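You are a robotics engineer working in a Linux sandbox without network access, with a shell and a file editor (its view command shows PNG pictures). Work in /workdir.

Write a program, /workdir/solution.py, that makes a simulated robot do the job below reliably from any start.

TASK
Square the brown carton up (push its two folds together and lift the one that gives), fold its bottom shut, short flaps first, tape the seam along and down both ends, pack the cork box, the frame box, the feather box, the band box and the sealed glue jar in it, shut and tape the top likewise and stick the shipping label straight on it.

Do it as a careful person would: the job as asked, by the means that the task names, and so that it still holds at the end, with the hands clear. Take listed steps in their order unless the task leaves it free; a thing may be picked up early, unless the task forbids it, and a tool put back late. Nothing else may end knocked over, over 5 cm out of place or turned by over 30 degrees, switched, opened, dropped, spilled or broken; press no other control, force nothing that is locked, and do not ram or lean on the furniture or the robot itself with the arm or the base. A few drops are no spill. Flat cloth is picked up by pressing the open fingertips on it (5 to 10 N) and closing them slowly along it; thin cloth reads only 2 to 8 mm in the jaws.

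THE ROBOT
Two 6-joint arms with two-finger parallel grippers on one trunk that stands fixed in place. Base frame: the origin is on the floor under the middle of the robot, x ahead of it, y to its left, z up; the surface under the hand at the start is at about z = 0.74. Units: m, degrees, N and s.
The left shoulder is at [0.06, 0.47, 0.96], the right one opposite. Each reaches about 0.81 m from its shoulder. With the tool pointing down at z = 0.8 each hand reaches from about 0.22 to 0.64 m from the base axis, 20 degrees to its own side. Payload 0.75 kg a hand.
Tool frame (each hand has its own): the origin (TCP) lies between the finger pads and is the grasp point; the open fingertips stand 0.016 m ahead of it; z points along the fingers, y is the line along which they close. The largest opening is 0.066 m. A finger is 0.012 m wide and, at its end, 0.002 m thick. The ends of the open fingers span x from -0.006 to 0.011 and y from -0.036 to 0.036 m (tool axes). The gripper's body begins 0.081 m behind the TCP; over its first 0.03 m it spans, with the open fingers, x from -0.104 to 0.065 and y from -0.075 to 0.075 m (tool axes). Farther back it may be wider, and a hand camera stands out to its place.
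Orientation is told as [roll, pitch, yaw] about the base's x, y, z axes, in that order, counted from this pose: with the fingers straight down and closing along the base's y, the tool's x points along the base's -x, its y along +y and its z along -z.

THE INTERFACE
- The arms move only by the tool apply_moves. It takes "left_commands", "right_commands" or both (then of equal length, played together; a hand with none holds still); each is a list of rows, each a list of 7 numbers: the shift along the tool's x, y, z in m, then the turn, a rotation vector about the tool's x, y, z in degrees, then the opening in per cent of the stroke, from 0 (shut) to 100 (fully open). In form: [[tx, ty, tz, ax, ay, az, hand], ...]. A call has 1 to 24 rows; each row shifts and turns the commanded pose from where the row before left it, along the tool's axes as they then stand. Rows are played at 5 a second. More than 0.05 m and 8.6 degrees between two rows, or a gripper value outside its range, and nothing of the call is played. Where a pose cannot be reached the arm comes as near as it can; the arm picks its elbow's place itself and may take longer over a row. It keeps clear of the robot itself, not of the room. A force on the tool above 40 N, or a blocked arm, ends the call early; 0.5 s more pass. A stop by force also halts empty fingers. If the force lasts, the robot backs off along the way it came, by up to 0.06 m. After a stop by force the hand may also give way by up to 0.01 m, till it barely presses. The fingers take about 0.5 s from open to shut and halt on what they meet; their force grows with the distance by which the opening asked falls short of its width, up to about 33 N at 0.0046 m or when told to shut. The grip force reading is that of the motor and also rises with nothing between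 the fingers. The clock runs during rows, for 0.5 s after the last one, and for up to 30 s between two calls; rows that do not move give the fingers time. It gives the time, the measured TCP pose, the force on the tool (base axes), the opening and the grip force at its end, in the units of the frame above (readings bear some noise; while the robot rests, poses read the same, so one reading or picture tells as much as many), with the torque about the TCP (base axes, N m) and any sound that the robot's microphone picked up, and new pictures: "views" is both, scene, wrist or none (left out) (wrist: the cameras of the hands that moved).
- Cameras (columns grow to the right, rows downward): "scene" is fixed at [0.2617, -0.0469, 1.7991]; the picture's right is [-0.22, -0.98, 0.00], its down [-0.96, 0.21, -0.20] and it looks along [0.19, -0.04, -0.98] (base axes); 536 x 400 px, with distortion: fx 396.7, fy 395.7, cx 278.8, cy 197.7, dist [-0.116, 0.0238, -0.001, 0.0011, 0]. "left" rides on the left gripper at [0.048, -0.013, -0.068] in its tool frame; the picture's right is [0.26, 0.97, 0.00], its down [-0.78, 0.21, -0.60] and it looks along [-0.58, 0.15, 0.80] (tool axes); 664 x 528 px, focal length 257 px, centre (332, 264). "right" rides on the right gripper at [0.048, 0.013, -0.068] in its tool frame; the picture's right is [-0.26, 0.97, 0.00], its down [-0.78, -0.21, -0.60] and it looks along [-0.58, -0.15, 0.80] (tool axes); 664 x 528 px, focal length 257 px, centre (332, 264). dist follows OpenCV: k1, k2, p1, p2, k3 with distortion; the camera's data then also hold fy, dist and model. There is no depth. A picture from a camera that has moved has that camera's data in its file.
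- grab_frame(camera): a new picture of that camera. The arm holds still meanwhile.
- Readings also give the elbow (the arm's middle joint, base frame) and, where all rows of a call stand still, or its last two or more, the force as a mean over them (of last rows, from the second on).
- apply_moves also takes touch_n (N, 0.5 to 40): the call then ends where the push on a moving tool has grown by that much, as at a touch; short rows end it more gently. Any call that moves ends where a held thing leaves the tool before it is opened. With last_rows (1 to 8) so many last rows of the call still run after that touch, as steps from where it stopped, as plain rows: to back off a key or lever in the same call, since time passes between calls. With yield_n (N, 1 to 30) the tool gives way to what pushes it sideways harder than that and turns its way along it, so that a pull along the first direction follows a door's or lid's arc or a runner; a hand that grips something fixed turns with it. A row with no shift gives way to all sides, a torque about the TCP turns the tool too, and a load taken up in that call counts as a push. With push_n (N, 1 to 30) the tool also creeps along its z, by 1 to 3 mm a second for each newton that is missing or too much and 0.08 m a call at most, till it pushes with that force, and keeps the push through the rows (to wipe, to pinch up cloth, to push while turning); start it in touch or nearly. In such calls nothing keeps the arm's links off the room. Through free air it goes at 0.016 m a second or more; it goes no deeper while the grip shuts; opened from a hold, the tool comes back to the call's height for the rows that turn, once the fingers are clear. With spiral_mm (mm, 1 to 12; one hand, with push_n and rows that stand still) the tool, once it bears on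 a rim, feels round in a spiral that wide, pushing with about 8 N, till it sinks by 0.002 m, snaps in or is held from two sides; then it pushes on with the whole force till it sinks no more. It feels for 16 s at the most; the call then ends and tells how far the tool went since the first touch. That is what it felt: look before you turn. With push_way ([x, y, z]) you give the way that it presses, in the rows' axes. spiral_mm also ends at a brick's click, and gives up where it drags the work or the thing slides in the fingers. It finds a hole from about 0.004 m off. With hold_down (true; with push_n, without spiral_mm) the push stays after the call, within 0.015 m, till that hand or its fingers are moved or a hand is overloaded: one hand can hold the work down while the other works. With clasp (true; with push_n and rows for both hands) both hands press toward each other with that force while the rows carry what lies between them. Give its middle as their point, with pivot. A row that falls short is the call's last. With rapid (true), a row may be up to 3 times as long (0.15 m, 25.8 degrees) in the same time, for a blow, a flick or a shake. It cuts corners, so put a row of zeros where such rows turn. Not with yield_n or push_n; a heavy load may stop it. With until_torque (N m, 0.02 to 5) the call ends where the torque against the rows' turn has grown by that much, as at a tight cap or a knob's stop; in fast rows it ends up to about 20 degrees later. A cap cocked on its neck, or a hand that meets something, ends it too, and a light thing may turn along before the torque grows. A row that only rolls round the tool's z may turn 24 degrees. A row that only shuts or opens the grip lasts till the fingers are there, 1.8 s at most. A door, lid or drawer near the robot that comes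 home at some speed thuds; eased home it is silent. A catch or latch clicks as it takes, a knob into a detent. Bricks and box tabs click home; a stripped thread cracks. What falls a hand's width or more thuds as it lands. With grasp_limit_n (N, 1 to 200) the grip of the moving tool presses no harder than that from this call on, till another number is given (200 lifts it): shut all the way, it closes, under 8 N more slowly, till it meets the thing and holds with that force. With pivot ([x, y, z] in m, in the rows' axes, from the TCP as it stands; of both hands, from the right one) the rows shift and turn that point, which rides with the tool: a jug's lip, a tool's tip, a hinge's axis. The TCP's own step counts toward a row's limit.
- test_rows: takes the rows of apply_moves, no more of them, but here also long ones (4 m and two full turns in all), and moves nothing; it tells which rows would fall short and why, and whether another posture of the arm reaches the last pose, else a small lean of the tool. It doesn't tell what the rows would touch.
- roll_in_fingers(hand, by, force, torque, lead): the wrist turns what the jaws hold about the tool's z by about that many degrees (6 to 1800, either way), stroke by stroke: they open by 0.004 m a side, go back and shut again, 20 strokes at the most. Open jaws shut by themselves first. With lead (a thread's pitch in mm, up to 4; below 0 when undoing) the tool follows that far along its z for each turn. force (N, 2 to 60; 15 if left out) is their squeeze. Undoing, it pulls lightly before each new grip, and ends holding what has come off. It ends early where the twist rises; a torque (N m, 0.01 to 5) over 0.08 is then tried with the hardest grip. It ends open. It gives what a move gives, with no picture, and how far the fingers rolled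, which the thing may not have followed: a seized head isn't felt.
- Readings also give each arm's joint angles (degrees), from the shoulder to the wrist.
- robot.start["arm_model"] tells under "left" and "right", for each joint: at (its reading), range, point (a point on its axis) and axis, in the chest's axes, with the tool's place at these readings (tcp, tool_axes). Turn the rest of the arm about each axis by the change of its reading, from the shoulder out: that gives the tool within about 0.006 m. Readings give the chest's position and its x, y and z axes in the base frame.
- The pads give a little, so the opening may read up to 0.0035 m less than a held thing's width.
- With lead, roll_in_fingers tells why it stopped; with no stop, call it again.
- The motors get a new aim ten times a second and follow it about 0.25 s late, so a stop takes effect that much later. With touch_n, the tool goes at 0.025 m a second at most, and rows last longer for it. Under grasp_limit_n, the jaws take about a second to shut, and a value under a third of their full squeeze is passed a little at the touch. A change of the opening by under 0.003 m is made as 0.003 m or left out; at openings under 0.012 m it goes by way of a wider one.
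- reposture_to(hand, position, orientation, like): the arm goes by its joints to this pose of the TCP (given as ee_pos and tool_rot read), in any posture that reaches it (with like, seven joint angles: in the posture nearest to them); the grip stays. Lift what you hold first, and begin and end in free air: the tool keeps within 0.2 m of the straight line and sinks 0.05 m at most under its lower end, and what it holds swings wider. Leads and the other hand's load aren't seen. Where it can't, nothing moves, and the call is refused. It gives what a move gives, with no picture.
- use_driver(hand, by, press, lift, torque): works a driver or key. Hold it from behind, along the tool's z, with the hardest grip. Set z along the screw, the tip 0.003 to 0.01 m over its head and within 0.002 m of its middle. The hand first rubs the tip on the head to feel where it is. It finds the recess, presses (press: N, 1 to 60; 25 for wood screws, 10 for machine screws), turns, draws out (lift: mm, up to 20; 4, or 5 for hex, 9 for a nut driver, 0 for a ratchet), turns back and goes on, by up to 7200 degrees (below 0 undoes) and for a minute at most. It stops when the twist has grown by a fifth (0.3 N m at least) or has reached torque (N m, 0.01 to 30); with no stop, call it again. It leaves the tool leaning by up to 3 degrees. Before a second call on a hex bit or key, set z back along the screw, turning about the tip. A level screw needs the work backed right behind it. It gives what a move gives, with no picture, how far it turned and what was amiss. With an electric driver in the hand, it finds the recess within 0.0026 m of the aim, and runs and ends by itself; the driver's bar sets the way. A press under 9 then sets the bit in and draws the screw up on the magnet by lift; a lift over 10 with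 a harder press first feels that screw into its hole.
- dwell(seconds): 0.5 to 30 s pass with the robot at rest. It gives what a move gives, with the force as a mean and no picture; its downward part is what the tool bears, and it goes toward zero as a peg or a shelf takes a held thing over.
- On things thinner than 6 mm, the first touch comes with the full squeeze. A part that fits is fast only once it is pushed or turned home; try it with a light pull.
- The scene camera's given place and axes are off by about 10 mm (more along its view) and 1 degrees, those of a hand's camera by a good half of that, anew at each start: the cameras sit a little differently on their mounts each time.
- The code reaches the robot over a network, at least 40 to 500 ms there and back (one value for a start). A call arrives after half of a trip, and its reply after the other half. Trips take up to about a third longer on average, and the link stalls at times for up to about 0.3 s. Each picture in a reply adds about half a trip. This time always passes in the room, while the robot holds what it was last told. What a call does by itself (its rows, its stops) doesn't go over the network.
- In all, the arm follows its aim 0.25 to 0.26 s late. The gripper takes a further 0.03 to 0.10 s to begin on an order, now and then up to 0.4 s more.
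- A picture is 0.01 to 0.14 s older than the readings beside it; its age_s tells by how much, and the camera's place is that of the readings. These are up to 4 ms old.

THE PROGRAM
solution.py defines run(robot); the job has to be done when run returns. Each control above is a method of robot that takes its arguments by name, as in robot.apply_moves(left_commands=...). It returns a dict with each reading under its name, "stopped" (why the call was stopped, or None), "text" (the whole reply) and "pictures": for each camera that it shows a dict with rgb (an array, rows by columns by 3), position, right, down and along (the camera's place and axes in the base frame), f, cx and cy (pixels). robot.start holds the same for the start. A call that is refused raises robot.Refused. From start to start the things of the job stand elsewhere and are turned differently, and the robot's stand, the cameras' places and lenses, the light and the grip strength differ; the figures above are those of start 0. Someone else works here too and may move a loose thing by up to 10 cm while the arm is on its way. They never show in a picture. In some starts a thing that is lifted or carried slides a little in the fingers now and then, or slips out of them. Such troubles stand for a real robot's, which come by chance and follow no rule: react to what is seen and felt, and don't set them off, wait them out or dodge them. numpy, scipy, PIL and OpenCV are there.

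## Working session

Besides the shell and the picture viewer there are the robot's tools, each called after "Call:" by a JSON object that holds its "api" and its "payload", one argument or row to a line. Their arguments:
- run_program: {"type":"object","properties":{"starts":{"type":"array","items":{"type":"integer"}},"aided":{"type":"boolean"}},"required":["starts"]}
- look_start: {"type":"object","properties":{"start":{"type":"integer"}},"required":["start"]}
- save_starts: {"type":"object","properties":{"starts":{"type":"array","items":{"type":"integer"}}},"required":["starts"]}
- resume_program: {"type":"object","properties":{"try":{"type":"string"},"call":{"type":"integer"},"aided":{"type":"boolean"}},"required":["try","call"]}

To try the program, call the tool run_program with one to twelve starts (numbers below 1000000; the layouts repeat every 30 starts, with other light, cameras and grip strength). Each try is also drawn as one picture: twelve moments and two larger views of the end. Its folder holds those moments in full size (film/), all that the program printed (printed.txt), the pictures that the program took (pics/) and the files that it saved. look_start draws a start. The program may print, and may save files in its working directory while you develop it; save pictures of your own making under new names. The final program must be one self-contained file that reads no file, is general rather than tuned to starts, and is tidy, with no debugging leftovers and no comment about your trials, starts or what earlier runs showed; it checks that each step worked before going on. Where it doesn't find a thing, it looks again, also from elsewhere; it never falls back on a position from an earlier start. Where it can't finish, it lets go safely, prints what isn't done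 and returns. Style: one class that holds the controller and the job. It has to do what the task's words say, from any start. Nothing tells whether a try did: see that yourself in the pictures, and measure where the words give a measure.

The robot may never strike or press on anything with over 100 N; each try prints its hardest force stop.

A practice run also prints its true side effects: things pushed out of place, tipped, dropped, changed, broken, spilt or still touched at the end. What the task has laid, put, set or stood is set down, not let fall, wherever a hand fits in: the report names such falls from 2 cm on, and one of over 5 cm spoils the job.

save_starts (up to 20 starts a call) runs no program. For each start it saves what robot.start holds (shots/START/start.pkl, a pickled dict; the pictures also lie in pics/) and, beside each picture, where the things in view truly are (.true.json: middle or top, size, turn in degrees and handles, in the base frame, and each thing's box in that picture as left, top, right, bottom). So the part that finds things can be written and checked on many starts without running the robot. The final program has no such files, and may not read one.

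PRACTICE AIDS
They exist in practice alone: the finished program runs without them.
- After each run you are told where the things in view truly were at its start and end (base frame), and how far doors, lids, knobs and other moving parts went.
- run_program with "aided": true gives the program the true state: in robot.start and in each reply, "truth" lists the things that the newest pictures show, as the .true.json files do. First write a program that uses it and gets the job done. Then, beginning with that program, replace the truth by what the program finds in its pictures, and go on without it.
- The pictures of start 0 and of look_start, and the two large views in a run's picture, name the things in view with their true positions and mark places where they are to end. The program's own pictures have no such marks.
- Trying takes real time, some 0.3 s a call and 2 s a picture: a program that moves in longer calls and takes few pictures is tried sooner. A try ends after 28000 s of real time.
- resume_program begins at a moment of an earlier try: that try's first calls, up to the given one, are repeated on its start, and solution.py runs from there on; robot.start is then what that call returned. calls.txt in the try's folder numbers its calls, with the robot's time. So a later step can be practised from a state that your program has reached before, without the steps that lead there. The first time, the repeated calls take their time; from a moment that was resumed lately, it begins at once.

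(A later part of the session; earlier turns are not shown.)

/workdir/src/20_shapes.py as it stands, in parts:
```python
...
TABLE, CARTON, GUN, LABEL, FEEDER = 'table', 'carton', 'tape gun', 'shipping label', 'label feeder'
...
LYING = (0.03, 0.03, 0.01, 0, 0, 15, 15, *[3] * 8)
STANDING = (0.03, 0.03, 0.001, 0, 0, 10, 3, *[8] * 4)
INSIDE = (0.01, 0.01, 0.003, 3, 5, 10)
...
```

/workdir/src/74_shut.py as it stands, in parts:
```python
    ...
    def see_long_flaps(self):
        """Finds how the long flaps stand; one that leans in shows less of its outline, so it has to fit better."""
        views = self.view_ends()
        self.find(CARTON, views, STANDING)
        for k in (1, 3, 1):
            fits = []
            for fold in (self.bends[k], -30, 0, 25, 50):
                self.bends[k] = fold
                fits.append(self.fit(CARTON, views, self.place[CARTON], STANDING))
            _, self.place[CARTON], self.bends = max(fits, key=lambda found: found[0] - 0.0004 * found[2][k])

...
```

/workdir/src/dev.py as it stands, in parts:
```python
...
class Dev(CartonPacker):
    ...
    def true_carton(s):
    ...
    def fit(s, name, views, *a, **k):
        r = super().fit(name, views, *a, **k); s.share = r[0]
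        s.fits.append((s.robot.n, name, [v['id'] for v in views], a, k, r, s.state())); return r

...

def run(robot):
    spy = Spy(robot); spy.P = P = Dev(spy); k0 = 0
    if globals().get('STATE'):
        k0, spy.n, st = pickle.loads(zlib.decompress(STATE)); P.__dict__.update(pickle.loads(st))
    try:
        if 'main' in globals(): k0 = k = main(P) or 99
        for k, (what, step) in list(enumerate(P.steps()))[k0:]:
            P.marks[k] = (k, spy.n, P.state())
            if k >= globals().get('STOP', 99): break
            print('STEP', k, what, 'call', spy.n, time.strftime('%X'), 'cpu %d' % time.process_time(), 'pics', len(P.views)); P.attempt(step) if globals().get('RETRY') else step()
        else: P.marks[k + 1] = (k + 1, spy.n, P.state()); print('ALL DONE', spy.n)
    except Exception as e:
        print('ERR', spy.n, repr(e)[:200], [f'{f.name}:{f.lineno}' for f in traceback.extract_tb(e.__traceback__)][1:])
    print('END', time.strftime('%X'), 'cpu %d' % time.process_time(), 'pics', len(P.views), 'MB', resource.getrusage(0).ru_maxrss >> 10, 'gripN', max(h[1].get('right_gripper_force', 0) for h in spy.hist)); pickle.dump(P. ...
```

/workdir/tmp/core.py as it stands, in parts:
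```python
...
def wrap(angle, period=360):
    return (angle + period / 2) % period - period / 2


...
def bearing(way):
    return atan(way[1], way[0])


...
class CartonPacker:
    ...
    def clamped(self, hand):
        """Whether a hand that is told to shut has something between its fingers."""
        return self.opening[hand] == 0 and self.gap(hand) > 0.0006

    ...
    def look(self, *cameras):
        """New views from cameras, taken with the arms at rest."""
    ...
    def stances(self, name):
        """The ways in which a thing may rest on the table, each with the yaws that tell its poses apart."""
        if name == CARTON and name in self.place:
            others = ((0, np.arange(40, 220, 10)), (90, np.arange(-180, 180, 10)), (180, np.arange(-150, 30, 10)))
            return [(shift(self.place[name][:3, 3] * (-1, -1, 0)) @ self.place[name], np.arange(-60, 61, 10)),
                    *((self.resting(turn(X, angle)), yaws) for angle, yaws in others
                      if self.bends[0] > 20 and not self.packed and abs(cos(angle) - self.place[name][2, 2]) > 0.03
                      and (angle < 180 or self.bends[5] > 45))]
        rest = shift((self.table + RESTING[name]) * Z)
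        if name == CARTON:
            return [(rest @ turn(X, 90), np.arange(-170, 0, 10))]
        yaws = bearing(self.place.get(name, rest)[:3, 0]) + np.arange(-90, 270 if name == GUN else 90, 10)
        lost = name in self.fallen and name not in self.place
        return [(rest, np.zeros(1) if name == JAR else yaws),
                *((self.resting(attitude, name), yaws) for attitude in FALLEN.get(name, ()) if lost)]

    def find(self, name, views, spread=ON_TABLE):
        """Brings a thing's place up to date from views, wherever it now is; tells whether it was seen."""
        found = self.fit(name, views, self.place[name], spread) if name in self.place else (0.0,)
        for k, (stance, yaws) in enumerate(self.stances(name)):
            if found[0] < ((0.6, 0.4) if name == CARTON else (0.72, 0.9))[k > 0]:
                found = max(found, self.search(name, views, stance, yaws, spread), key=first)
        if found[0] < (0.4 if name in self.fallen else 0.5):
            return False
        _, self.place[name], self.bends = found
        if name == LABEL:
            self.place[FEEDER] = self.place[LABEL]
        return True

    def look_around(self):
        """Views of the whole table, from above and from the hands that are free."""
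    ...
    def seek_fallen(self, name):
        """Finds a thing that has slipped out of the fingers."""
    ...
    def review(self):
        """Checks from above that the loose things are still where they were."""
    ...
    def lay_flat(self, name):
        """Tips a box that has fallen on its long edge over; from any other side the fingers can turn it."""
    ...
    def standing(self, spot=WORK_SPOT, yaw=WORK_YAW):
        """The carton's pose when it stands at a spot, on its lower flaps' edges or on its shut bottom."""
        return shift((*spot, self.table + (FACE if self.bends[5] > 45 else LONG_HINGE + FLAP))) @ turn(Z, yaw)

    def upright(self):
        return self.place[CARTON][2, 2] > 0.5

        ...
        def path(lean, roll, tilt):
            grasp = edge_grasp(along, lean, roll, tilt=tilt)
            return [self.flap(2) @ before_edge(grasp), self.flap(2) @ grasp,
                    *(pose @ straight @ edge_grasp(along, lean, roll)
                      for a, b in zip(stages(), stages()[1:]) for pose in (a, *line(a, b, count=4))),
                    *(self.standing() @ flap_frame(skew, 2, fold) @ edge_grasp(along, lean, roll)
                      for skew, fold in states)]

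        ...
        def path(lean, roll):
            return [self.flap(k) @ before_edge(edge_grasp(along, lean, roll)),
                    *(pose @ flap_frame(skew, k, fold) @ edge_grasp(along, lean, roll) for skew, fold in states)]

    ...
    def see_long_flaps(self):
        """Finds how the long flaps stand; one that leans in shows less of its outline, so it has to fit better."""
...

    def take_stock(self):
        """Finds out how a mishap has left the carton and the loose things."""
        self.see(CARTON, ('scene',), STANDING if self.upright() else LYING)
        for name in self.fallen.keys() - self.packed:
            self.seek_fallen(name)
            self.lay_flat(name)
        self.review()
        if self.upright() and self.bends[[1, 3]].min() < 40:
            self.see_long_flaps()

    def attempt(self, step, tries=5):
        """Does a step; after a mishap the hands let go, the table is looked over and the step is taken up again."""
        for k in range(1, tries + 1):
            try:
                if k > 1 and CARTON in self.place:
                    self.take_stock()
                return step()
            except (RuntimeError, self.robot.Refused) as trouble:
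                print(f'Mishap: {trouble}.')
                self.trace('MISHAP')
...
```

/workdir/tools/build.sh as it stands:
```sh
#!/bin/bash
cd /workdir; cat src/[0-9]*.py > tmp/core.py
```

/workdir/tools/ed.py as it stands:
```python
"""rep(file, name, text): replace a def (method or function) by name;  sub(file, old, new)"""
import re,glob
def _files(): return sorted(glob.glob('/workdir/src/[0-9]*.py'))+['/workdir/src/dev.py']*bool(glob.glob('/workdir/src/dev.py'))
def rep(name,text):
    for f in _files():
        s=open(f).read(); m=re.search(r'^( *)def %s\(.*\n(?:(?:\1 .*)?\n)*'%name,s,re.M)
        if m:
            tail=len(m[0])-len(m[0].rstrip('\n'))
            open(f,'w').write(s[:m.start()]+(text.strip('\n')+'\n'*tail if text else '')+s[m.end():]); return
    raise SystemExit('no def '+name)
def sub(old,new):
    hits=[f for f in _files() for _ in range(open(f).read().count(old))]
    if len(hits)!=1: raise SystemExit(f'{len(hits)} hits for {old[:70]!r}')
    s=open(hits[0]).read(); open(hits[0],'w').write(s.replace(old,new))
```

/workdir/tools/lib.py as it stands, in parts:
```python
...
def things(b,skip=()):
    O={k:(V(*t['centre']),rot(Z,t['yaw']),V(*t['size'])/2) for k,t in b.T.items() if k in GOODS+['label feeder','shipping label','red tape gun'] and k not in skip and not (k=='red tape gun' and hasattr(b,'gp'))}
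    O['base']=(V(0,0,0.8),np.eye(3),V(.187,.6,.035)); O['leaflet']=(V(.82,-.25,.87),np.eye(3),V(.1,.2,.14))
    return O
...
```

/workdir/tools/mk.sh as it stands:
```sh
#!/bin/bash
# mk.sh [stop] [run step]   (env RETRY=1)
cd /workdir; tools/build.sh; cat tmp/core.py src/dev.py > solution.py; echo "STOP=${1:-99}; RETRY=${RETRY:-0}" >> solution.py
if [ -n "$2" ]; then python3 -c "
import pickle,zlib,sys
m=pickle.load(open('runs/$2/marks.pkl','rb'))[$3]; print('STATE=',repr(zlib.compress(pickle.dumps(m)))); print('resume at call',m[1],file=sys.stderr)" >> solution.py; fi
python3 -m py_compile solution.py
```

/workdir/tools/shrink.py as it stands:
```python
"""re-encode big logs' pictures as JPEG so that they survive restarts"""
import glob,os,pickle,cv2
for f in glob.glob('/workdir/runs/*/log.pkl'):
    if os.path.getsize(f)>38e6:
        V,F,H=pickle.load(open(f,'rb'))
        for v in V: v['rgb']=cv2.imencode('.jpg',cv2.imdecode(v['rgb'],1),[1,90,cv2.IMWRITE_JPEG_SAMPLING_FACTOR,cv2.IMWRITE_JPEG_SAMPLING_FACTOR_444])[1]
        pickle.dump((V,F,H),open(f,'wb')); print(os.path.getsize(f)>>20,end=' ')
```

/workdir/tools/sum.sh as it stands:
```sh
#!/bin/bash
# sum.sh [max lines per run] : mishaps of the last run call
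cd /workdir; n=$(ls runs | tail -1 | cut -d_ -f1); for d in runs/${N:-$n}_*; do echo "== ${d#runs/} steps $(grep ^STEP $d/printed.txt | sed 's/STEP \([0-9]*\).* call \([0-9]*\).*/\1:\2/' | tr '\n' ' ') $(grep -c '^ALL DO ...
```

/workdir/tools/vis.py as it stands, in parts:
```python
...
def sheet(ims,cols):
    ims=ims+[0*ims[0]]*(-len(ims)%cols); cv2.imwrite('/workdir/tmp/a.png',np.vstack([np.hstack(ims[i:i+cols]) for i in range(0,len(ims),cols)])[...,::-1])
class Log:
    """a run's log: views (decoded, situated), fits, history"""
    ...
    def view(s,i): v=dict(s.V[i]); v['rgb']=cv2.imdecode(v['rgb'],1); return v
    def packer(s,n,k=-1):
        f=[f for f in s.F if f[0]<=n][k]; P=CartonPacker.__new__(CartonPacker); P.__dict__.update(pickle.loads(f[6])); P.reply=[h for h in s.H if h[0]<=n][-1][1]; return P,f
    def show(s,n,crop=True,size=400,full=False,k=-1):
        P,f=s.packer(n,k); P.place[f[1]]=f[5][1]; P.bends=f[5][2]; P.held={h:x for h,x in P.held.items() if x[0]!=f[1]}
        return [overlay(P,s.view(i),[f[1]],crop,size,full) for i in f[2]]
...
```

```bash
cd /workdir; python3 tools/shrink.py >/dev/null; tools/sum.sh 10 230 | grep -v "^==.*DONE" ; cat src/72_stand.py
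```

```text
Mishap: the right hand has no room to work.
  517 MISHAP pack:2198 packing_grasps:2163 best:812 at 388,-183,796/-80 nz90 err 2,0,-1/0.6 sq 88(91) fb90 ft-29 bt-28 r e-1,-2,-3 F0,-1,-6
Mishap: a move ended early (stopped in row 15 (left hand): the force on the tool passed its limit at 43 N (the readings are from after the stop)).
  147 MISHAP open_carton:1478 lift_fold:1510 at 517,-193,768/-92 nz-2 err -2,-2,-23/-0.5 sq 2(2) fb-5 lb5 rb5 bb-5 l e0,0,0 F-1,2,4 r e0,0,0 F0,0,0
== 111_start41 steps 0:0 1:60 2:107 3:142 4:195  FAILED
Mishap: the far long flap does not go down.
  222 MISHAP seal:2053 fold_long_flaps:1837 at 393,-133,870/143 nz-90 err -1,0,-0/-2.4 sq 88(91) rb90 bb90 fb90 lb90 bt5 l e1,-1,1 F4,-9,26
Mishap: the carton is not to be seen.
  244 MISHAP take_stock:2359 see:2470 see:1131 ?
Mishap: the carton is not to be seen.
  264 MISHAP take_stock:2359 see:2470 see:1131 ?
Mishap: the carton is not to be seen.
  284 MISHAP take_stock:2359 see:2470 see:1131 ?
Mishap: the carton is not to be seen.
  304 MISHAP take_stock:2359 see:2470 see:1131 ?
== 111_start42 steps 0:0 1:60 2:148  FAILED
Mishap: the left arm cannot reach.
  164 MISHAP square_walls:1651 take_flap:1559 move:877 at 385,-126,878/143 nz-88 err 44,-57,9/-50.8 sq 56(53) bb-2 l e0,1,-2 F-0,1,2 r e-0,-0,-1 F-1,-2,0
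Mishap: the carton is not to be seen.
  190 MISHAP take_stock:2359 see:2470 see:1131 ?
Mishap: the carton is not to be seen.
  210 MISHAP take_stock:2359 see:2470 see:1131 ?
Mishap: the carton is not to be seen.
  230 MISHAP take_stock:2359 see:2470 see:1131 ?
Mishap: the carton is not to be seen.
  249 MISHAP take_stock:2359 see:2470 see:1131 at 392,-139,865/168 nz-90 err 37,-44,9/-75.3 sq 57(53)

    # ------------------------------------------------------------------ handling the open carton

    def flap(self, k, fold=None):
        """The frame of one of the flaps at the end that is being worked on."""
        return self.place[CARTON] @ flap_frame(self.bends[0], k, self.bends[1 + k] if fold is None else fold)

    def standing(self, spot=WORK_SPOT, yaw=WORK_YAW):
        """The carton's pose when it stands at a spot, on its lower flaps' edges or on its shut bottom."""
        return shift((*spot, self.table + (FACE if self.bends[5] > 45 else LONG_HINGE + FLAP))) @ turn(Z, yaw)

    def upright(self):
        return self.place[CARTON][2, 2] > 0.5

    def take_flap(self, hand, grasp, spread):
        """Shuts a hand on its long flap."""
        k = LONG_FLAP[hand]
        for _ in range(4):
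            self.move(hand, self.flap(k) @ before_edge(grasp), 0.045)
            if self.see(CARTON, ('scene', hand), spread) < 0.02:
                self.go(hand, self.flap(k) @ grasp, 0.01)
                self.trim(hand)
                self.grip(hand, 0)
                if self.clamped(hand):
                    return
                self.leave_flap(hand)
        raise RuntimeError(f'the {hand} hand does not get hold of the flap')

    def leave_flap(self, hand):
        self.held.pop(hand, None)
        self.grip(hand, 0.045)
        self.go_by(hand, 0.05 * self.flap(LONG_FLAP[hand])[:3, 2], 0.015)

    def stand_up(self, along, states):
        """The right hand takes the carton by its flap and holds it upright over the work spot.

        Gives the grasp, one with which the hand can follow the flap through states.
        """
        def stages():
            lying = self.place[CARTON]
            middle = self.standing()[:3, 3] + (0.02, -0.03, 0.07)
            return raised(lying, 0.06), axes(Z, np.cross(Z, lying[:3, 0]), middle), raised(self.standing(), 0.06)

        def path(lean, roll, tilt):
            grasp = edge_grasp(along, lean, roll, tilt=tilt)
            return [self.flap(2) @ before_edge(grasp), self.flap(2) @ grasp,
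                    *(pose @ straight @ edge_grasp(along, lean, roll)
                      for a, b in zip(stages(), stages()[1:]) for pose in (a, *line(a, b, count=4))),
                    *(self.standing() @ flap_frame(skew, 2, fold) @ edge_grasp(along, lean, roll)
                      for skew, fold in states)]

        straight = flap_frame(self.bends[0], 2, self.bends[3])
        lean, roll, tilt = self.best(RIGHT, itertools.product(range(-40, 41, 10), (0, 180), (0, 8, 16, 22)), path,
                                     lambda lean, roll, tilt: 0.1 * abs(lean) + 0.15 * tilt,
                                     opening=0.045, skip=[CARTON])
        self.take_flap(RIGHT, edge_grasp(along, lean, roll, tilt=tilt), LYING)
        grasp = edge_grasp(along, lean, roll)
        lifted, upright, over = stages()
        self.held[RIGHT] = CARTON, np.linalg.inv(straight @ grasp)
        self.go(RIGHT, self.holding_at(RIGHT, lifted), 0.01, 3)
        self.go(RIGHT, self.holding_at(RIGHT, upright), 0.012, 4)
        self.move(RIGHT, self.holding_at(RIGHT, over))
        self.go(RIGHT, self.holding_at(RIGHT, raised(over, -0.045)), 0.01)
        self.trim(RIGHT)
        self.place[CARTON] = self.pose_of(CARTON)
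        del self.held[RIGHT]
        if not self.clamped(RIGHT):
            raise RuntimeError('the carton slipped out of the fingers')
        return grasp

    def work_flaps(self, pose, grasps, states):
        """Leads the long flaps through states, each the angle between the walls and the flaps' fold."""
        self.play({hand: [pose @ flap_frame(skew, LONG_FLAP[hand], fold) @ grasp for skew, fold in states]
                   for hand, grasp in grasps.items()})

    def flap_grasp(self, hand, along, pose, states):
        """The grasp with which a hand can follow its long flap through states."""
        def path(lean, roll):
            return [self.flap(k) @ before_edge(edge_grasp(along, lean, roll)),
                    *(pose @ flap_frame(skew, k, fold) @ edge_grasp(along, lean, roll) for skew, fold in states)]

        k = LONG_FLAP[hand]
        return edge_grasp(along, *self.best(hand, itertools.product((20, 30, 40, 50, 60), (0, 180)), path,
                                            lambda lean, roll: 0.05 * lean, opening=0.045, skip=[CARTON]))

    def spread_flaps(self, pose, grasps, fold):
        """Both hands bend the long flaps outward, out of the way; then the left one lets go."""
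        self.work_flaps(pose, grasps, np.linspace((90, 0), (90, fold), 14))
        self.wait(5)
        self.trace('spread')
        self.work_flaps(pose, grasps, np.linspace((90, fold), (90, fold / 2), 8))
        self.place[CARTON], self.bends[[0, 1, 3]] = pose, (90, fold / 2, fold / 2)
        self.leave_flap(LEFT)

    def set_down(self, pose, grasp):
        """The right hand draws the carton by its near flap to a pose, just clear of the table, and lets go."""
        grip = flap_frame(self.bends[0], 2, self.bends[3]) @ grasp
        self.play({RIGHT: [raised(stage @ grip, 0.008) for stage in line(self.place[CARTON], pose, 0.008, 3)]})
        self.go(RIGHT, pose @ grip, 0.003)
        self.place[CARTON] = pose
        self.leave_flap(RIGHT)
        self.see(CARTON, ('scene', RIGHT), STANDING)

    def square_walls(self):
        """Stands the carton bottom up and folds its corners the other way, so far that they spring back square."""
        pose, peak = raised(self.standing(), 0.015), 152
        states = [(self.bends[0], 0), (peak, 0), (90, 0), (90, -15), (90, -30)]
        grasps = {RIGHT: self.stand_up(0.075, states)}
        for _ in range(4):
            grasps[LEFT] = self.flap_grasp(LEFT, 0.075, pose, states)
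            self.take_flap(LEFT, grasps[LEFT], HANGING)
            self.work_flaps(pose, grasps, np.linspace((self.bends[0], 0), (peak, 0), 24))
            self.wait(10)
            self.trace('peak')
            self.work_flaps(pose, grasps, np.linspace((peak, 0), (90, 0), 18))
            self.spread_flaps(pose, grasps, -30)
            self.see(CARTON, spread=HANGING)
            miss = 90 - self.bends[0]
            if abs(miss) < 4:
                break
            peak = np.clip(peak + 1.6 * miss, 20, 172) if miss * (peak - 90) > 0 else 90 + 15 * np.sign(miss)
        self.set_down(self.standing(), grasps[RIGHT])
        if abs(self.bends[0] - 90) > 7:
            raise RuntimeError('the carton does not stay square')

    def shift_carton(self, spot=WORK_SPOT, yaw=WORK_YAW, within=0.02):
        """Draws the standing carton to a place by its near flap, unless it is there."""
        target = self.standing(spot, yaw)
        for _ in range(4):
            step = between(self.place[CARTON], target)
            if norm(step[:3]) < within and norm(step[3:]) < 300 * within:
                return
            self.park(LEFT)
            if not self.upright():
                self.set_down(target, self.stand_up(0, []))
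                continue
            local = flap_frame(self.bends[0], 2, self.bends[3])
            grasp = edge_grasp(0, *self.best(
                RIGHT, itertools.product((0, 20, 40, -20), (0, 180)),
                lambda *hold: [pose @ local @ edge_grasp(0, *hold, depth) for pose, depth in
                               ((self.place[CARTON], -0.02), (self.place[CARTON], 0.04), (target, 0.04))],
                lambda lean, roll: 0.1 * abs(lean - 20), opening=0.045, skip=[CARTON]), 0.04)
            self.take_flap(RIGHT, grasp, STANDING)
            self.set_down(target, grasp)
        raise RuntimeError('the carton does not come to its place')
```

```bash
cd /workdir && cat > tools/pr.sh <<'E'
#!/bin/bash
# pr.sh run from to
sed 's/ *$//' /workdir/runs/$1/printed.txt | awk -v a=$2 -v b=$3 '($1+0>=a && $1+0<=b) || ($1=="NOTE" && $2>=a && $2<=b)' | cut -c1-${W:-170}
E
chmod +x tools/pr.sh; tools/pr.sh 111_start41 195 230; echo; tools/pr.sh 111_start42 135 170; python3 tools/vis.py 111_start42 164 ; cp tmp/a.png tmp/b.png; python3 tools/vis.py 111_start41 222; python3 -c "
import cv2,numpy as np
a,b=cv2.imread('tmp/a.png'),cv2.imread('tmp/b.png'); print(a.shape,b.shape); cv2.imwrite('tmp/a.png',np.hstack([a,b[:360]]))"
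```

```text
  195 fold 91 score 55 k3 at 387,-136,870/142 nz-90 err 1,-1,-1/-0.3 sq 91(92) fb-12 lb90 rb88 bb-10 l e-2,0,-2 F-8,10,-6 r e-0,-2,-5 F-11,-6,-5
  201 see carto sh0.78 x1 d2 at 387,-137,870/142 nz-90 err 1,1,-0/-0.2 sq 91(91) bb-10 fb-12 rb88 lb90
  206 near at 391,-133,870/143 nz-90 err -2,-2,-0/-1.3 sq 89(91) bb90 lb90 rb90 bt6 l e2,0,1 F-4,7,1 r e1,1,-2 F4,2,7
  222 see carto sh0.62 x10 dinf at 393,-133,870/143 nz-90 err -1,0,-0/-2.4 sq 88(91) rb90 bb90 fb90 lb90 bt5
  222 MISHAP seal:2053 fold_long_flaps:1837 at 393,-133,870/143 nz-90 err -1,0,-0/-2.4 sq 88(91) rb90 bb90 fb90 lb90 bt5 l e1,-1,1 F4,-9,26

  135 z0.7 at 474,-259,745/-114 nz-0 err 0,0,-0/-0.0 sq 2(2)  l e-2,1,-1 F-5,9,22 r e-1,-3,-2 F-8,-6,4
  137 lift 0.88 at 483,-241,792/-114 nz-0 err -0,0,-0/-0.0 sq 42(42) rb3 l e-2,1,-1 F-5,6,21 r e-2,-2,-3 F-2,-3,-7
  139 top at 512,-175,816/-114 nz0 err -29,-66,-23/-0.2 sq 103(42) rb3 l e-2,1,-1 F-3,5,19 r e-1,-1,-1 F-7,-4,1
  148 see carto sh0.85 x1 d2 at 487,-231,802/-114 nz-0 err 0,-0,-0/0.2 sq 53(53)
  152 see carto sh0.87 x1 d1 at 487,-231,802/-114 nz-0 err 1,-1,-1/-0.0 sq 53(53)
  164 see carto sh0.00 x9 d117 at 385,-126,878/143 nz-88 err 44,-57,9/-50.8 sq 56(53) bb-2
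  164 MISHAP square_walls:1651 take_flap:1559 move:877 at 385,-126,878/143 nz-88 err 44,-57,9/-50.8 sq 56(53) bb-2 l e0,1,-2 F-0,1,2 r e-0,-0,-1 F-1,-2,0
(360, 1080, 3) (360, 720, 3)
```

View /workdir/tmp/a.png

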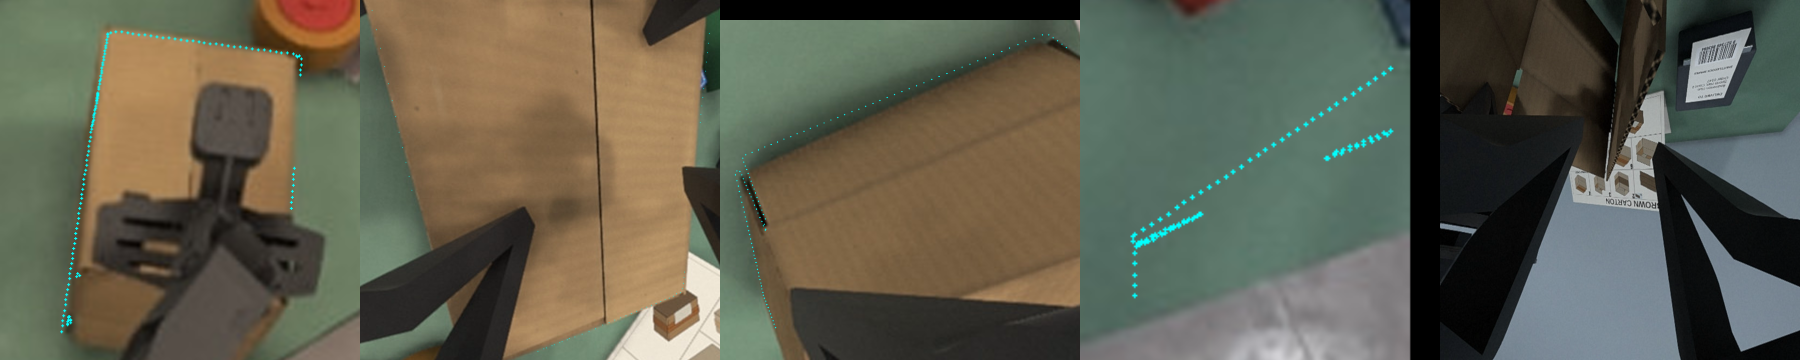

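```bash
cd /workdir && cat > tmp/t3.py <<'E'
import sys; sys.path.insert(0,'tools')
from vis import *
ims=[]
for run,lo,hi in (('111_start41',207,222),('111_start42',160,164)):
    L=Log(run)
    fs=[(i,f) for i,f in enumerate(L.F) if lo<=f[0]<=hi]
    print([(f[0],round(f[5][0],2)) for i,f in fs])
    i,f=fs[0]; print(f[3][0][:3,3],f[5][1][:3,3],f[5][2])
    ims+=L.show(10000,True,330,False,i)
sheet(ims,5)
E
python3 tmp/t3.py
```

```text
[(214, np.float64(0.49)), (214, np.float64(0.35)), (214, np.float64(0.39)), (214, np.float64(0.15)), (214, np.float64(0.45)), (214, np.float64(0.5)), (214, np.float64(0.17)), (214, np.float64(0.09)), (214, np.float64(0.28)), (222, np.float64(0.62))]
[ 0.388 -0.135  0.869] [ 0.39  -0.13   0.869] [91.408 90.    90.    90.    90.    -0.254  0.772 -1.095 -1.931]
[(164, np.float64(0.46)), (164, np.float64(0.4)), (164, np.float64(0.35)), (164, np.float64(0.0)), (164, np.float64(0.28)), (164, np.float64(0.38)), (164, np.float64(0.51)), (164, np.float64(0.0)), (164, np.float64(0.0))]
[ 0.39  -0.13   0.879] [ 0.389 -0.129  0.873] [51.847 -0.422  4.64  -0.272  0.51  -0.026  2.644  1.017 -1.077]
```

View /workdir/tmp/a.png

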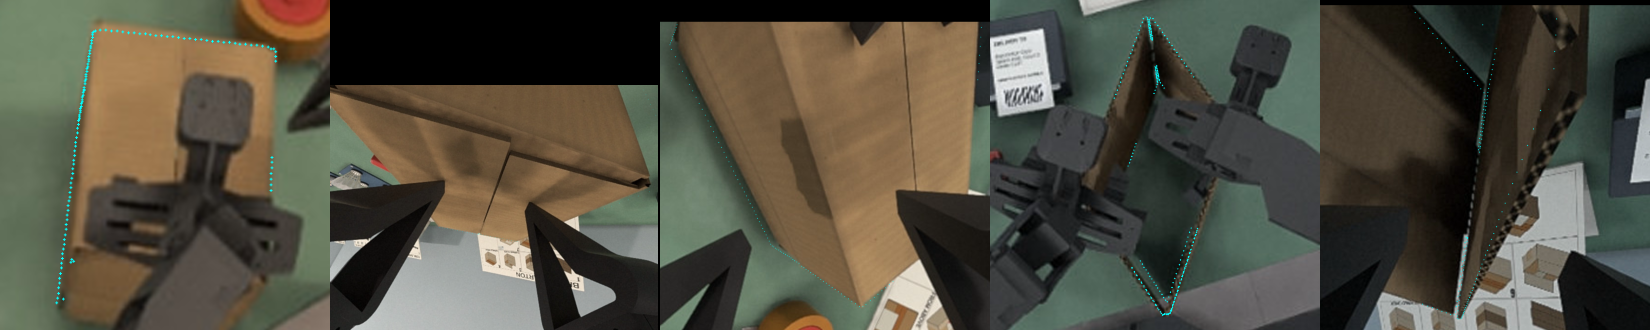

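```bash
cd /workdir && cat tools/refind.py; cat > tmp/t4.py <<'E'
import sys; sys.path.insert(0,'tools')
from vis import *
import types
src=open('src/dev.py').read(); exec(src[:src.index('def run(robot)')])
out=[]
for run in sys.argv[1:]:
    L=Log(run); seen=set()
    for i,f in enumerate(L.F):
        if f[1]!=CARTON or tuple(f[3][1])!=STANDING or f[0] in seen: continue
        seen.add(f[0])
        P,_=L.packer(10000,i); P.reply=[h for h in L.H if h[0]<=f[0]][-1][1]
        if P.bends[5]>45: continue
        V=[L.view(j) for j in f[2]]
        P.robot=types.SimpleNamespace(T=V[0]['truth']); t=Dev.true_carton(P)
        if not t: continue
        row=[P.bends[1]>60]
        for sp in (STANDING,(*STANDING,1.5,1.5,1.5,1.5),(*STANDING,3,3,3,3)):
            s,p,b=P.fit(CARTON,V,f[3][0],sp); e=(p[:3,3]-t[0])@p[:3,:3]*1e3
            row+=[s,e[0],e[1],wrap(bearing(p[:3,0])-bearing(t[1][:,0]),180)]
        out.append(row)
o=np.array(out)
for m in (0,1):
    x=o[o[:,0]==m,1:]; print(len(x),'rms',np.sqrt((x**2).mean(0)).round(2),'\n  min/max',x[:,::4].min(0),np.abs(x).max(0).round(1))
E
time python3 tmp/t4.py 111_start{41,62,38,39,40,46,53,54,31}
```

```text
"""refind.py runs... : displace the belief at logged fits and see whether find recovers"""
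import sys; sys.path.insert(0,'/workdir/tools')
from vis import *
rng=np.random.default_rng(0); R={}
for run in sys.argv[1:]:
    L=Log(run); seen=set(); st={h[0]:h[3] for h in L.H}
    for k,f in enumerate(L.F):
        if f[5][0]<.65 or f[0] in seen or 'see' not in st.get(f[0],()): continue
        seen.add(f[0])
        if rng.random()>.25: continue
        P,_=L.packer(f[0],k); a=rng.uniform(0,360); P.bends=f[5][2]; n=f[1]
        P.place[n]=shift(heading(a)*rng.uniform(.05,.1))@f[5][1]
        r=P.find(n,[L.view(i) for i in f[2]],f[3][1]); e=norm((P.place[n]-f[5][1])[:3,3])
        R.setdefault(n[:4],[]).append('.' if r and e<.006 else 'm' if not r else f'[{run[-2:]}:{f[0]}:{e*1e3:.0f}]')
for n,v in R.items(): print(n,''.join(v))
94 rms [0.79 1.33 0.99 0.33 0.81 1.29 0.87 0.3  0.82 1.38 0.86 0.3 ] 
  min/max [0.599 0.665 0.655] [0.9 3.6 3.6 1.  0.9 3.2 3.7 1.  0.9 4.1 3.9 1. ]
8 rms [0.74 1.76 0.72 0.32 0.82 1.72 0.56 0.32 0.83 1.75 0.54 0.31] 
  min/max [0.633 0.73  0.72 ] [0.8 3.8 1.3 0.7 0.9 2.9 1.1 0.7 0.9 3.2 1.1 0.7]
real	1m12.197s
user	2m20.746s
sys	0m0.610s
```

```bash
cd /workdir && python3 - <<'E'
import sys; sys.path.insert(0,'tools')
from ed import *
sub("STANDING = (0.03, 0.03, 0.001, 0, 0, 10, 3, *[8] * 4)","STANDING = (0.03, 0.03, 0.001, 0, 0, 10, 3, *[8] * 4, *[1.5] * 4)")
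sub("""        found = self.fit(name, views, self.place[name], spread) if name in self.place else (0.0,)
""","""        found = (0.0,)
        if name in self.place:
            share, pose, bends = self.fit(name, views, self.place[name], spread)
            steadied = name == CARTON and any(self.force[hand].any() or self.clamped(hand) and hand not in self.held
                                              for hand in HANDS)
            found = share + 0.2 * steadied, pose, bends
""")
sub("@ self.place[name], np.arange(-60, 61, 10)),","@ self.place[name], np.arange(-80, 81, 10)),")
rep('take_stock','''
    def take_stock(self):
        """Finds out how a mishap has left the carton and the loose things."""
        spread = STANDING if self.upright() else LYING
        if not self.find(CARTON, self.look('scene'), spread):
            views, expected = self.look_around(), self.bends[[1, 3]]
            for folds in (expected, (53, 53), (-12, 53), (-12, -12), (90, 90), expected):
                self.bends[[1, 3]] = folds
                if self.find(CARTON, views, spread):
                    break
            else:
                raise RuntimeError('the carton is not to be seen')
        for name in self.fallen.keys() - self.packed:
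            self.seek_fallen(name)
            self.lay_flat(name)
        self.review()
        if self.upright() and self.bends[[1, 3]].min() < 70:
            self.see_long_flaps()
''')
E
tools/build.sh; cat > tmp/t3.py <<'E'
import sys; sys.path.insert(0,'tools')
from vis import *
for run,n in (('111_start41',244),('111_start42',190)):
    L=Log(run); P,f=L.packer(n); V=[L.view(i) for i in f[2]]; ex=P.bends[[1,3]]
    for folds in (ex,(53,53),(-12,53),(-12,-12),(90,90)):
        P,f=L.packer(n); P.bends[[1,3]]=folds; t=time.time(); r=P.find(CARTON,V,STANDING); print(folds,r,P.place[CARTON][:3,3],bearing(P.place[CARTON][:3,0]).round(),P.bends[:5].round(),P.fit(CARTON,V,P.place[CARTON],STANDING)[0].round(2),round(time.time()-t,1))
E
python3 tmp/t3.py; tools/pr.sh 111_start62 505 520;  tools/pr.sh 111_start38 505 520 | head -8
```

```text
[-10.213 -11.069] True [ 0.393 -0.132  0.868] 143.0 [ 88.  -2.  83. -14.  80.] 0.53 3.9
(53, 53) True [ 0.393 -0.132  0.868] 143.0 [88. 54. 84. 52. 84.] 0.88 0.8
(-12, 53) True [ 0.393 -0.132  0.868] 143.0 [88. -2. 83. 52. 80.] 0.66 0.8
(-12, -12) True [ 0.393 -0.132  0.869] 143.0 [ 88.  -2.  83. -19.  81.] 0.53 4.1
(90, 90) True [ 0.393 -0.131  0.869] 143.0 [88. 94. 79. 90. 84.] 0.78 0.9
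[ 1.885 -0.677] False [ 0.429 -0.183  0.874] 92.0 [53.  2.  3. -1.  0.] 0.2 3.8
(53, 53) False [ 0.429 -0.183  0.874] 92.0 [53. 53.  3. 53.  0.] 0.16 6.4
(-12, 53) False [ 0.429 -0.183  0.874] 92.0 [ 53. -12.   3.  53.   0.] 0.14 6.5
(-12, -12) False [ 0.429 -0.183  0.874] 92.0 [ 53. -12.   3. -12.   0.] 0.21 6.5
(90, 90) False [ 0.429 -0.183  0.874] 92.0 [53. 90.  3. 90.  0.] 0.18 6.2
  509 see feath sh0.88 x1 d1 err -1,0,-0/-0
  512 see feath sh0.86 x1 d1 err -0,0,-0/-0
  519 see carto sh0.64 x1 d1 at 379,-183,793/-80 nz90 err -1,-1,-1/1.0 sq 88(91) fb90 lb90 bb90 ft-28 bt-29
  506 grip 0.85 [-3.  1. -0.  0.  1.  0.] err 1,-0,-1/0 tilt2 r e2,1,0 F1,2,3
  508 down err 2,0,-1/1 tilt5 r e-2,1,1 F2,2,2
  511 fit 0.81 err 1,1,1/1 tilt8 r e-0,0,1 F5,4,-3
  516 see band  sh0.87 x1 d1 err 0,2,0/-0
  519 see band  sh0.86 x1 d0 err 0,1,0/-0
```

```bash
cd /workdir && python3 - <<'E'
import sys; sys.path.insert(0,'tools')
from ed import *
sub("""        spread = STANDING if self.upright() else LYING
        if not""","""        spread, pose = LYING, self.place[CARTON]
        if self.upright():
            spread, self.place[CARTON] = STANDING, self.standing(pose[:2, 3], bearing(pose[:3, 0]))
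        if not""")
E
tools/build.sh; cat > tmp/t3.py <<'E'
import sys; sys.path.insert(0,'tools')
from vis import *
for run,n in (('111_start42',190),):
    L=Log(run); P,f=L.packer(n); V=[L.view(i) for i in f[2]]; ex=P.bends[[1,3]]
    p=P.place[CARTON]; P.place[CARTON]=P.standing(p[:2,3],bearing(p[:3,0])); t=time.time(); r=P.find(CARTON,V,STANDING); print(r,P.place[CARTON][:3,3],bearing(P.place[CARTON][:3,0]).round(),P.bends[:5].round(),P.fit(CARTON,V,P.place[CARTON],STANDING)[0].round(2),round(time.time()-t,1))
E
python3 tmp/t3.py; grep -l "packing_grasps" runs/111*/printed.txt
```

```text
True [ 0.385 -0.128  0.866] 143.0 [55.  0.  2. -1.  2.] 0.64 3.8
runs/111_start31/printed.txt
```

```bash
cd /workdir && tools/pr.sh 111_start31 490 530; cat > tmp/t3.py <<'E'
import sys; sys.path.insert(0,'tools')
from vis import *
L=Log('111_start31')
for f in L.F:
    if 440<f[0]<560 and f[1]==CARTON: print(f[0],len(f[2]),round(f[5][0],2),f[5][1][:3,3],f[5][2].round())
E
python3 tmp/t3.py
```

```text
  491 see feath sh0.74 x1 d2 err 0,0,-0/0
  497 see feath sh0.82 x1 d1 err -1,1,-0/-0
  500 see feath sh0.84 x1 d0 err -1,1,-0/-0
  507 see carto sh0.71 x1 d6 at 384,-185,796/-79 nz90 err 6,2,-1/0.3 sq 88(91) fb90 lb90 bb90 ft-29 bt-28
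  510 grip 0.73 [-2.  0.  1. -0.  5.  0.] err -1,-0,-1/0 tilt4 r e1,1,2 F2,0,6
  512 down err -0,-1,-1/-0 tilt5 r e-2,1,-1 F2,1,5
  515 fit 0.73 err -1,0,-1/-0 tilt8 r e-2,-2,-3 F6,7,-3
  517 MISHAP pack:2198 packing_grasps:2163 best:812 at 388,-183,796/-80 nz90 err 2,0,-1/0.6 sq 88(91) fb90 ft-29 bt-28 r e-1,-2,-3 F0,-1,-6
  520 see carto sh0.15 x8 d5 at 388,-183,796/-80 nz90 err 6,1,-1/0.1 sq 88(92) bt-28
463 2 0.75 [ 0.384 -0.182  0.795] [ 91. -21.  -1. -30.   8.  91.  90.  91.  90.]
507 2 0.71 [ 0.389 -0.183  0.795] [ 91. -20.  -1. -31.  12.  91.  90.  91.  90.]
520 1 0.58 [ 0.394 -0.182  0.795] [ 92. -19.  -1. -32.  13.  91.  90.  91.  90.]
520 1 0.58 [ 0.394 -0.182  0.795] [ 92. -18.  -1. -32.  13.  91.  90.  91.  90.]
520 1 0.58 [ 0.394 -0.182  0.795] [ 91. -19.  -1. -32.  13.  91.  90.  91.  90.]
520 1 0.29 [ 0.443 -0.172  0.795] [ 89. -20.  -3. -28.  12.  91.  90.  91.  90.]
520 1 0.2 [ 0.411 -0.153  0.795] [ 91. -16.  -1. -30.  15.  91.  90.  91.  90.]
520 1 0.16 [ 0.373 -0.166  0.795] [ 91. -23.  -1. -27.  10.  91.  90.  91.  90.]
520 1 0.1 [ 0.385 -0.21   0.795] [ 92. -22.   0. -32.  12.  91.  90.  91.  90.]
520 1 0.15 [ 0.422 -0.207  0.795] [ 90. -15.  -0. -27.  12.  91.  90.  91.  90.]
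526 3 0.66 [ 0.387 -0.183  0.796] [ 92.  50.  -1. -29.  15.  91.  90.  91.  90.]
526 3 0.74 [ 0.387 -0.183  0.796] [ 92. -27.  -1. -29.   3.  91.  90.  91.  90.]
526 3 0.74 [ 0.387 -0.183  0.796] [ 92. -27.  -1.  50.   3.  91.  90.  91.  90.]
526 3 0.54 [ 0.387 -0.183  0.796] [ 92. -11.  -1. -29.  16.  91.  90.  91.  90.]
526 3 0.63 [ 0.386 -0.183  0.796] [ 92.  25.  -1. -29.  14.  91.  90.  91.  90.]
526 3 0.65 [ 0.386 -0.183  0.796] [ 92.  53.  -1. -29.  13.  91.  90.  91.  90.]
526 3 0.74 [ 0.387 -0.183  0.796] [ 92.  50.  -1. -29.   3.  91.  90.  91.  90.]
526 3 0.74 [ 0.387 -0.183  0.796] [ 92. -27.  -1. -29.   3.  91.  90.  91.  90.]
526 3 0.7 [ 0.387 -0.183  0.796] [ 92. -27.  -1.  -2.   2.  91.  90.  91.  90.]
526 3 0.73 [ 0.387 -0.183  0.796] [ 92. -27.  -1.  28.   2.  91.  90.  91.  90.]
526 3 0.75 [ 0.387 -0.183  0.796] [ 92. -27.  -1.  50.   2.  91.  90.  91.  90.]
526 3 0.74 [ 0.387 -0.183  0.796] [ 92. -27.  -1. -29.   3.  91.  90.  91.  90.]
526 3 0.74 [ 0.387 -0.183  0.796] [ 92. -27.  -1. -29.   3.  91.  90.  91.  90.]
526 3 0.62 [ 0.387 -0.183  0.796] [ 92. -11.  -1. -29.   3.  91.  90.  91.  90.]
526 3 0.69 [ 0.386 -0.183  0.796] [ 92.  27.  -1. -29.   3.  91.  90.  91.  90.]
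526 3 0.71 [ 0.386 -0.183  0.796] [ 92.  53.  -1. -29.   2.  91.  90.  91.  90.]
```

```bash
cd /workdir && python3 - <<'E'
import sys; sys.path.insert(0,'tools')
from ed import *
sub("3, *[8] * 4, *[1.5] * 4)","3, 8, 3, 8, 3, *[1.5] * 4)")
sub("found[0] - 0.0004 * found[2][k]","found[0] - 0.0009 * max(found[2][k], 0)")
E
sed -i 's/found\[0\] - 0.0009 \* max(found\[2\]\[k\], 0)/found[0] - 0.0009 * found[2][k]/' src/74_shut.py; RETRY=1 tools/mk.sh; cat src/78_label.py
```

```text
    # ------------------------------------------------------------------ labelling

    def label_spot(self):
        """Where the label belongs: on the far flap, along the seam."""
        return self.place[CARTON] @ shift((0, -0.03, FACE)) @ turn(Z, 180)

    def plan_label(self):
        """The margin with which the left hand can take the label and lay it, and how it best holds it."""
        holds = list(itertools.product((0, -15, 15, -30, 30, -45, -60), (1, -1)))
        paths = [[*(self.place[LABEL] @ shift(offset) @ label_grasp(*hold) for offset in PEELING),
                  *(self.label_spot() @ shift(offset) @ label_grasp(*hold) for offset in LAYING)] for hold in holds]
        costs = 0.12 * np.abs(holds).sum(1)
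        plans = {bend: self.choose(LEFT, paths, costs, 0.033, (LABEL, FEEDER, RIGHT), bend, 10) for bend in (1, -1)}
        bend = max(plans, key=lambda bend: plans[bend][1] - costs[plans[bend][0]])
        return plans[bend][1], label_grasp(*holds[plans[bend][0]]), bend

    def pull_carton(self, length):
        """The right hand hooks over the shut carton's far edge and draws it nearer."""
        def hook(inward, height):
            return self.place[CARTON] @ tip_at((0, inward - WIDTH / 2 - 0.01, FACE + height), pointing(-90, 90))

        self.move(RIGHT, hook(-0.012, 0.03), STROKE)
        for place in ((-0.012, -0.022), (length, -0.022), (length - 0.012, -0.02), (length - 0.012, 0.06)):
            self.go(RIGHT, hook(*place), 0.006)
        self.place[CARTON] = self.place[CARTON] @ shift(length * Y)
        self.see(CARTON, ('scene', RIGHT))

    def take_label(self):
        """Peels the label off its feeder by the end that stands out."""
        for _ in range(6):
            margin, grasp, bend = self.plan_label()
            if margin < 4 and self.place[CARTON][0, 3] > self.edges[0] + 0.06:
                self.pull_carton(0.03)
                continue
            self.park(RIGHT)
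            self.move(LEFT, self.place[LABEL] @ shift((-0.03, 0, 0.04)) @ grasp, 0.033, bend)
            if self.see(LABEL, ('scene', LEFT)) < 0.01:
                break
        start, *way = (self.place[LABEL] @ shift(offset) @ grasp for offset in PEELING)
        self.go(LEFT, shift(-0.028 * self.place[LABEL][:3, 0]) @ start, 0.01)
        self.trim(LEFT)
        self.go(LEFT, start, 0.004)
        self.grip(LEFT, 0)
        self.trace('shut', LABEL)
        self.held[LEFT] = LABEL, np.linalg.inv(grasp)
        for pose in way:
            self.go(LEFT, pose, 0.005)

    def over_label(self, along, height, slope, roll):
        return self.label_spot() @ tip_at((along, 0, height + 0.003), pointing(180, slope, roll))

    def rubbing_hold(self, places, skip):
        """The slope and roll with which the right hand reaches places over the label."""
        return self.best(RIGHT, itertools.product((52, 58, 64, 70, 76), (0, 180)),
                         lambda *hold: [self.over_label(*place, *hold) for place in places],
                         lambda slope, roll: max(slope - 64, 0), opening=0.058, skip=[skip])

    def lay_label(self):
        """Lays the label on the top, far end first, and presses it on before the left hand lets go."""
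        self.see(CARTON, ('scene',))
        if not self.holds(LABEL):
            self.take_label()
        for _ in range(4):
            hold = self.rubbing_hold(((0.09, 0.08), (0.015, 0)), LEFT)
            self.move(LEFT, self.holding_at(LEFT, self.label_spot() @ shift(LAYING[0])), bend=None)
            self.move(RIGHT, self.over_label(0.09, 0.08, *hold), 0.058)
            if self.see(CARTON, ('scene', RIGHT)) < 0.01:
                break
        self.trim(LEFT)
        if not self.check_grip(LEFT, 'scene', RIGHT):
            del self.held[LEFT]
            raise RuntimeError('the label is not in the fingers')
        for offset in LAYING:
            self.go(LEFT, self.holding_at(LEFT, self.label_spot() @ shift(offset)), 0.005)
        for along in (0.045, 0.015):
            self.touch(RIGHT, self.over_label(along, 0, *hold), -Z)
            self.press(RIGHT, -10 * Z)
            if along < 0.03:
                self.let_go(LEFT, 0.012)
                self.place[LABEL] = self.label_spot()
                self.go_by(LEFT, -0.03 * self.label_spot()[:3, 0], 0.005)
                self.go_by(LEFT, 0.06 * (Z - self.label_spot()[:3, 0]))
            self.go(RIGHT, self.over_label(along, 0.025, *hold), 0.008, force=0 * Z)
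        self.trace('free', LABEL)

    def rub_label(self):
        """The right hand rubs the label down while the left one holds the carton."""
        self.hold_top(0.094, -0.03, (170, 150, 130), slopes=(33, 40))
        hold = self.rubbing_hold(((0.07, 0), (-0.055, 0)), LABEL)
        for opening in (0.058, 0.018):
            self.move(RIGHT, self.over_label(-0.05, 0.025, *hold), opening)
            self.touch(RIGHT, self.over_label(-0.05, 0, *hold), -Z)
            self.press(RIGHT, -11 * Z)
            self.go(RIGHT, self.over_label(0.062, 0, *hold), 0.004, force=6 * self.label_spot()[:3, 0] - 11 * Z)
            self.trace('rubbed', LABEL)
            self.go(RIGHT, self.over_label(0.05, 0.025, *hold), 0.008, force=0 * Z)
        self.stand_back(*HANDS)
        self.see(CARTON, ('scene',))
        share, pose, _ = self.fit(LABEL, self.look('scene'), raised(self.label_spot(), 0.001), ON_TABLE)
        self.trace('label %.2f %s' % (share, between(self.label_spot(), pose)), LABEL)
        if share < 0.6 or abs(between(self.label_spot(), pose)[5]) > 6:
            raise RuntimeError('the label does not lie straight on the carton')
```

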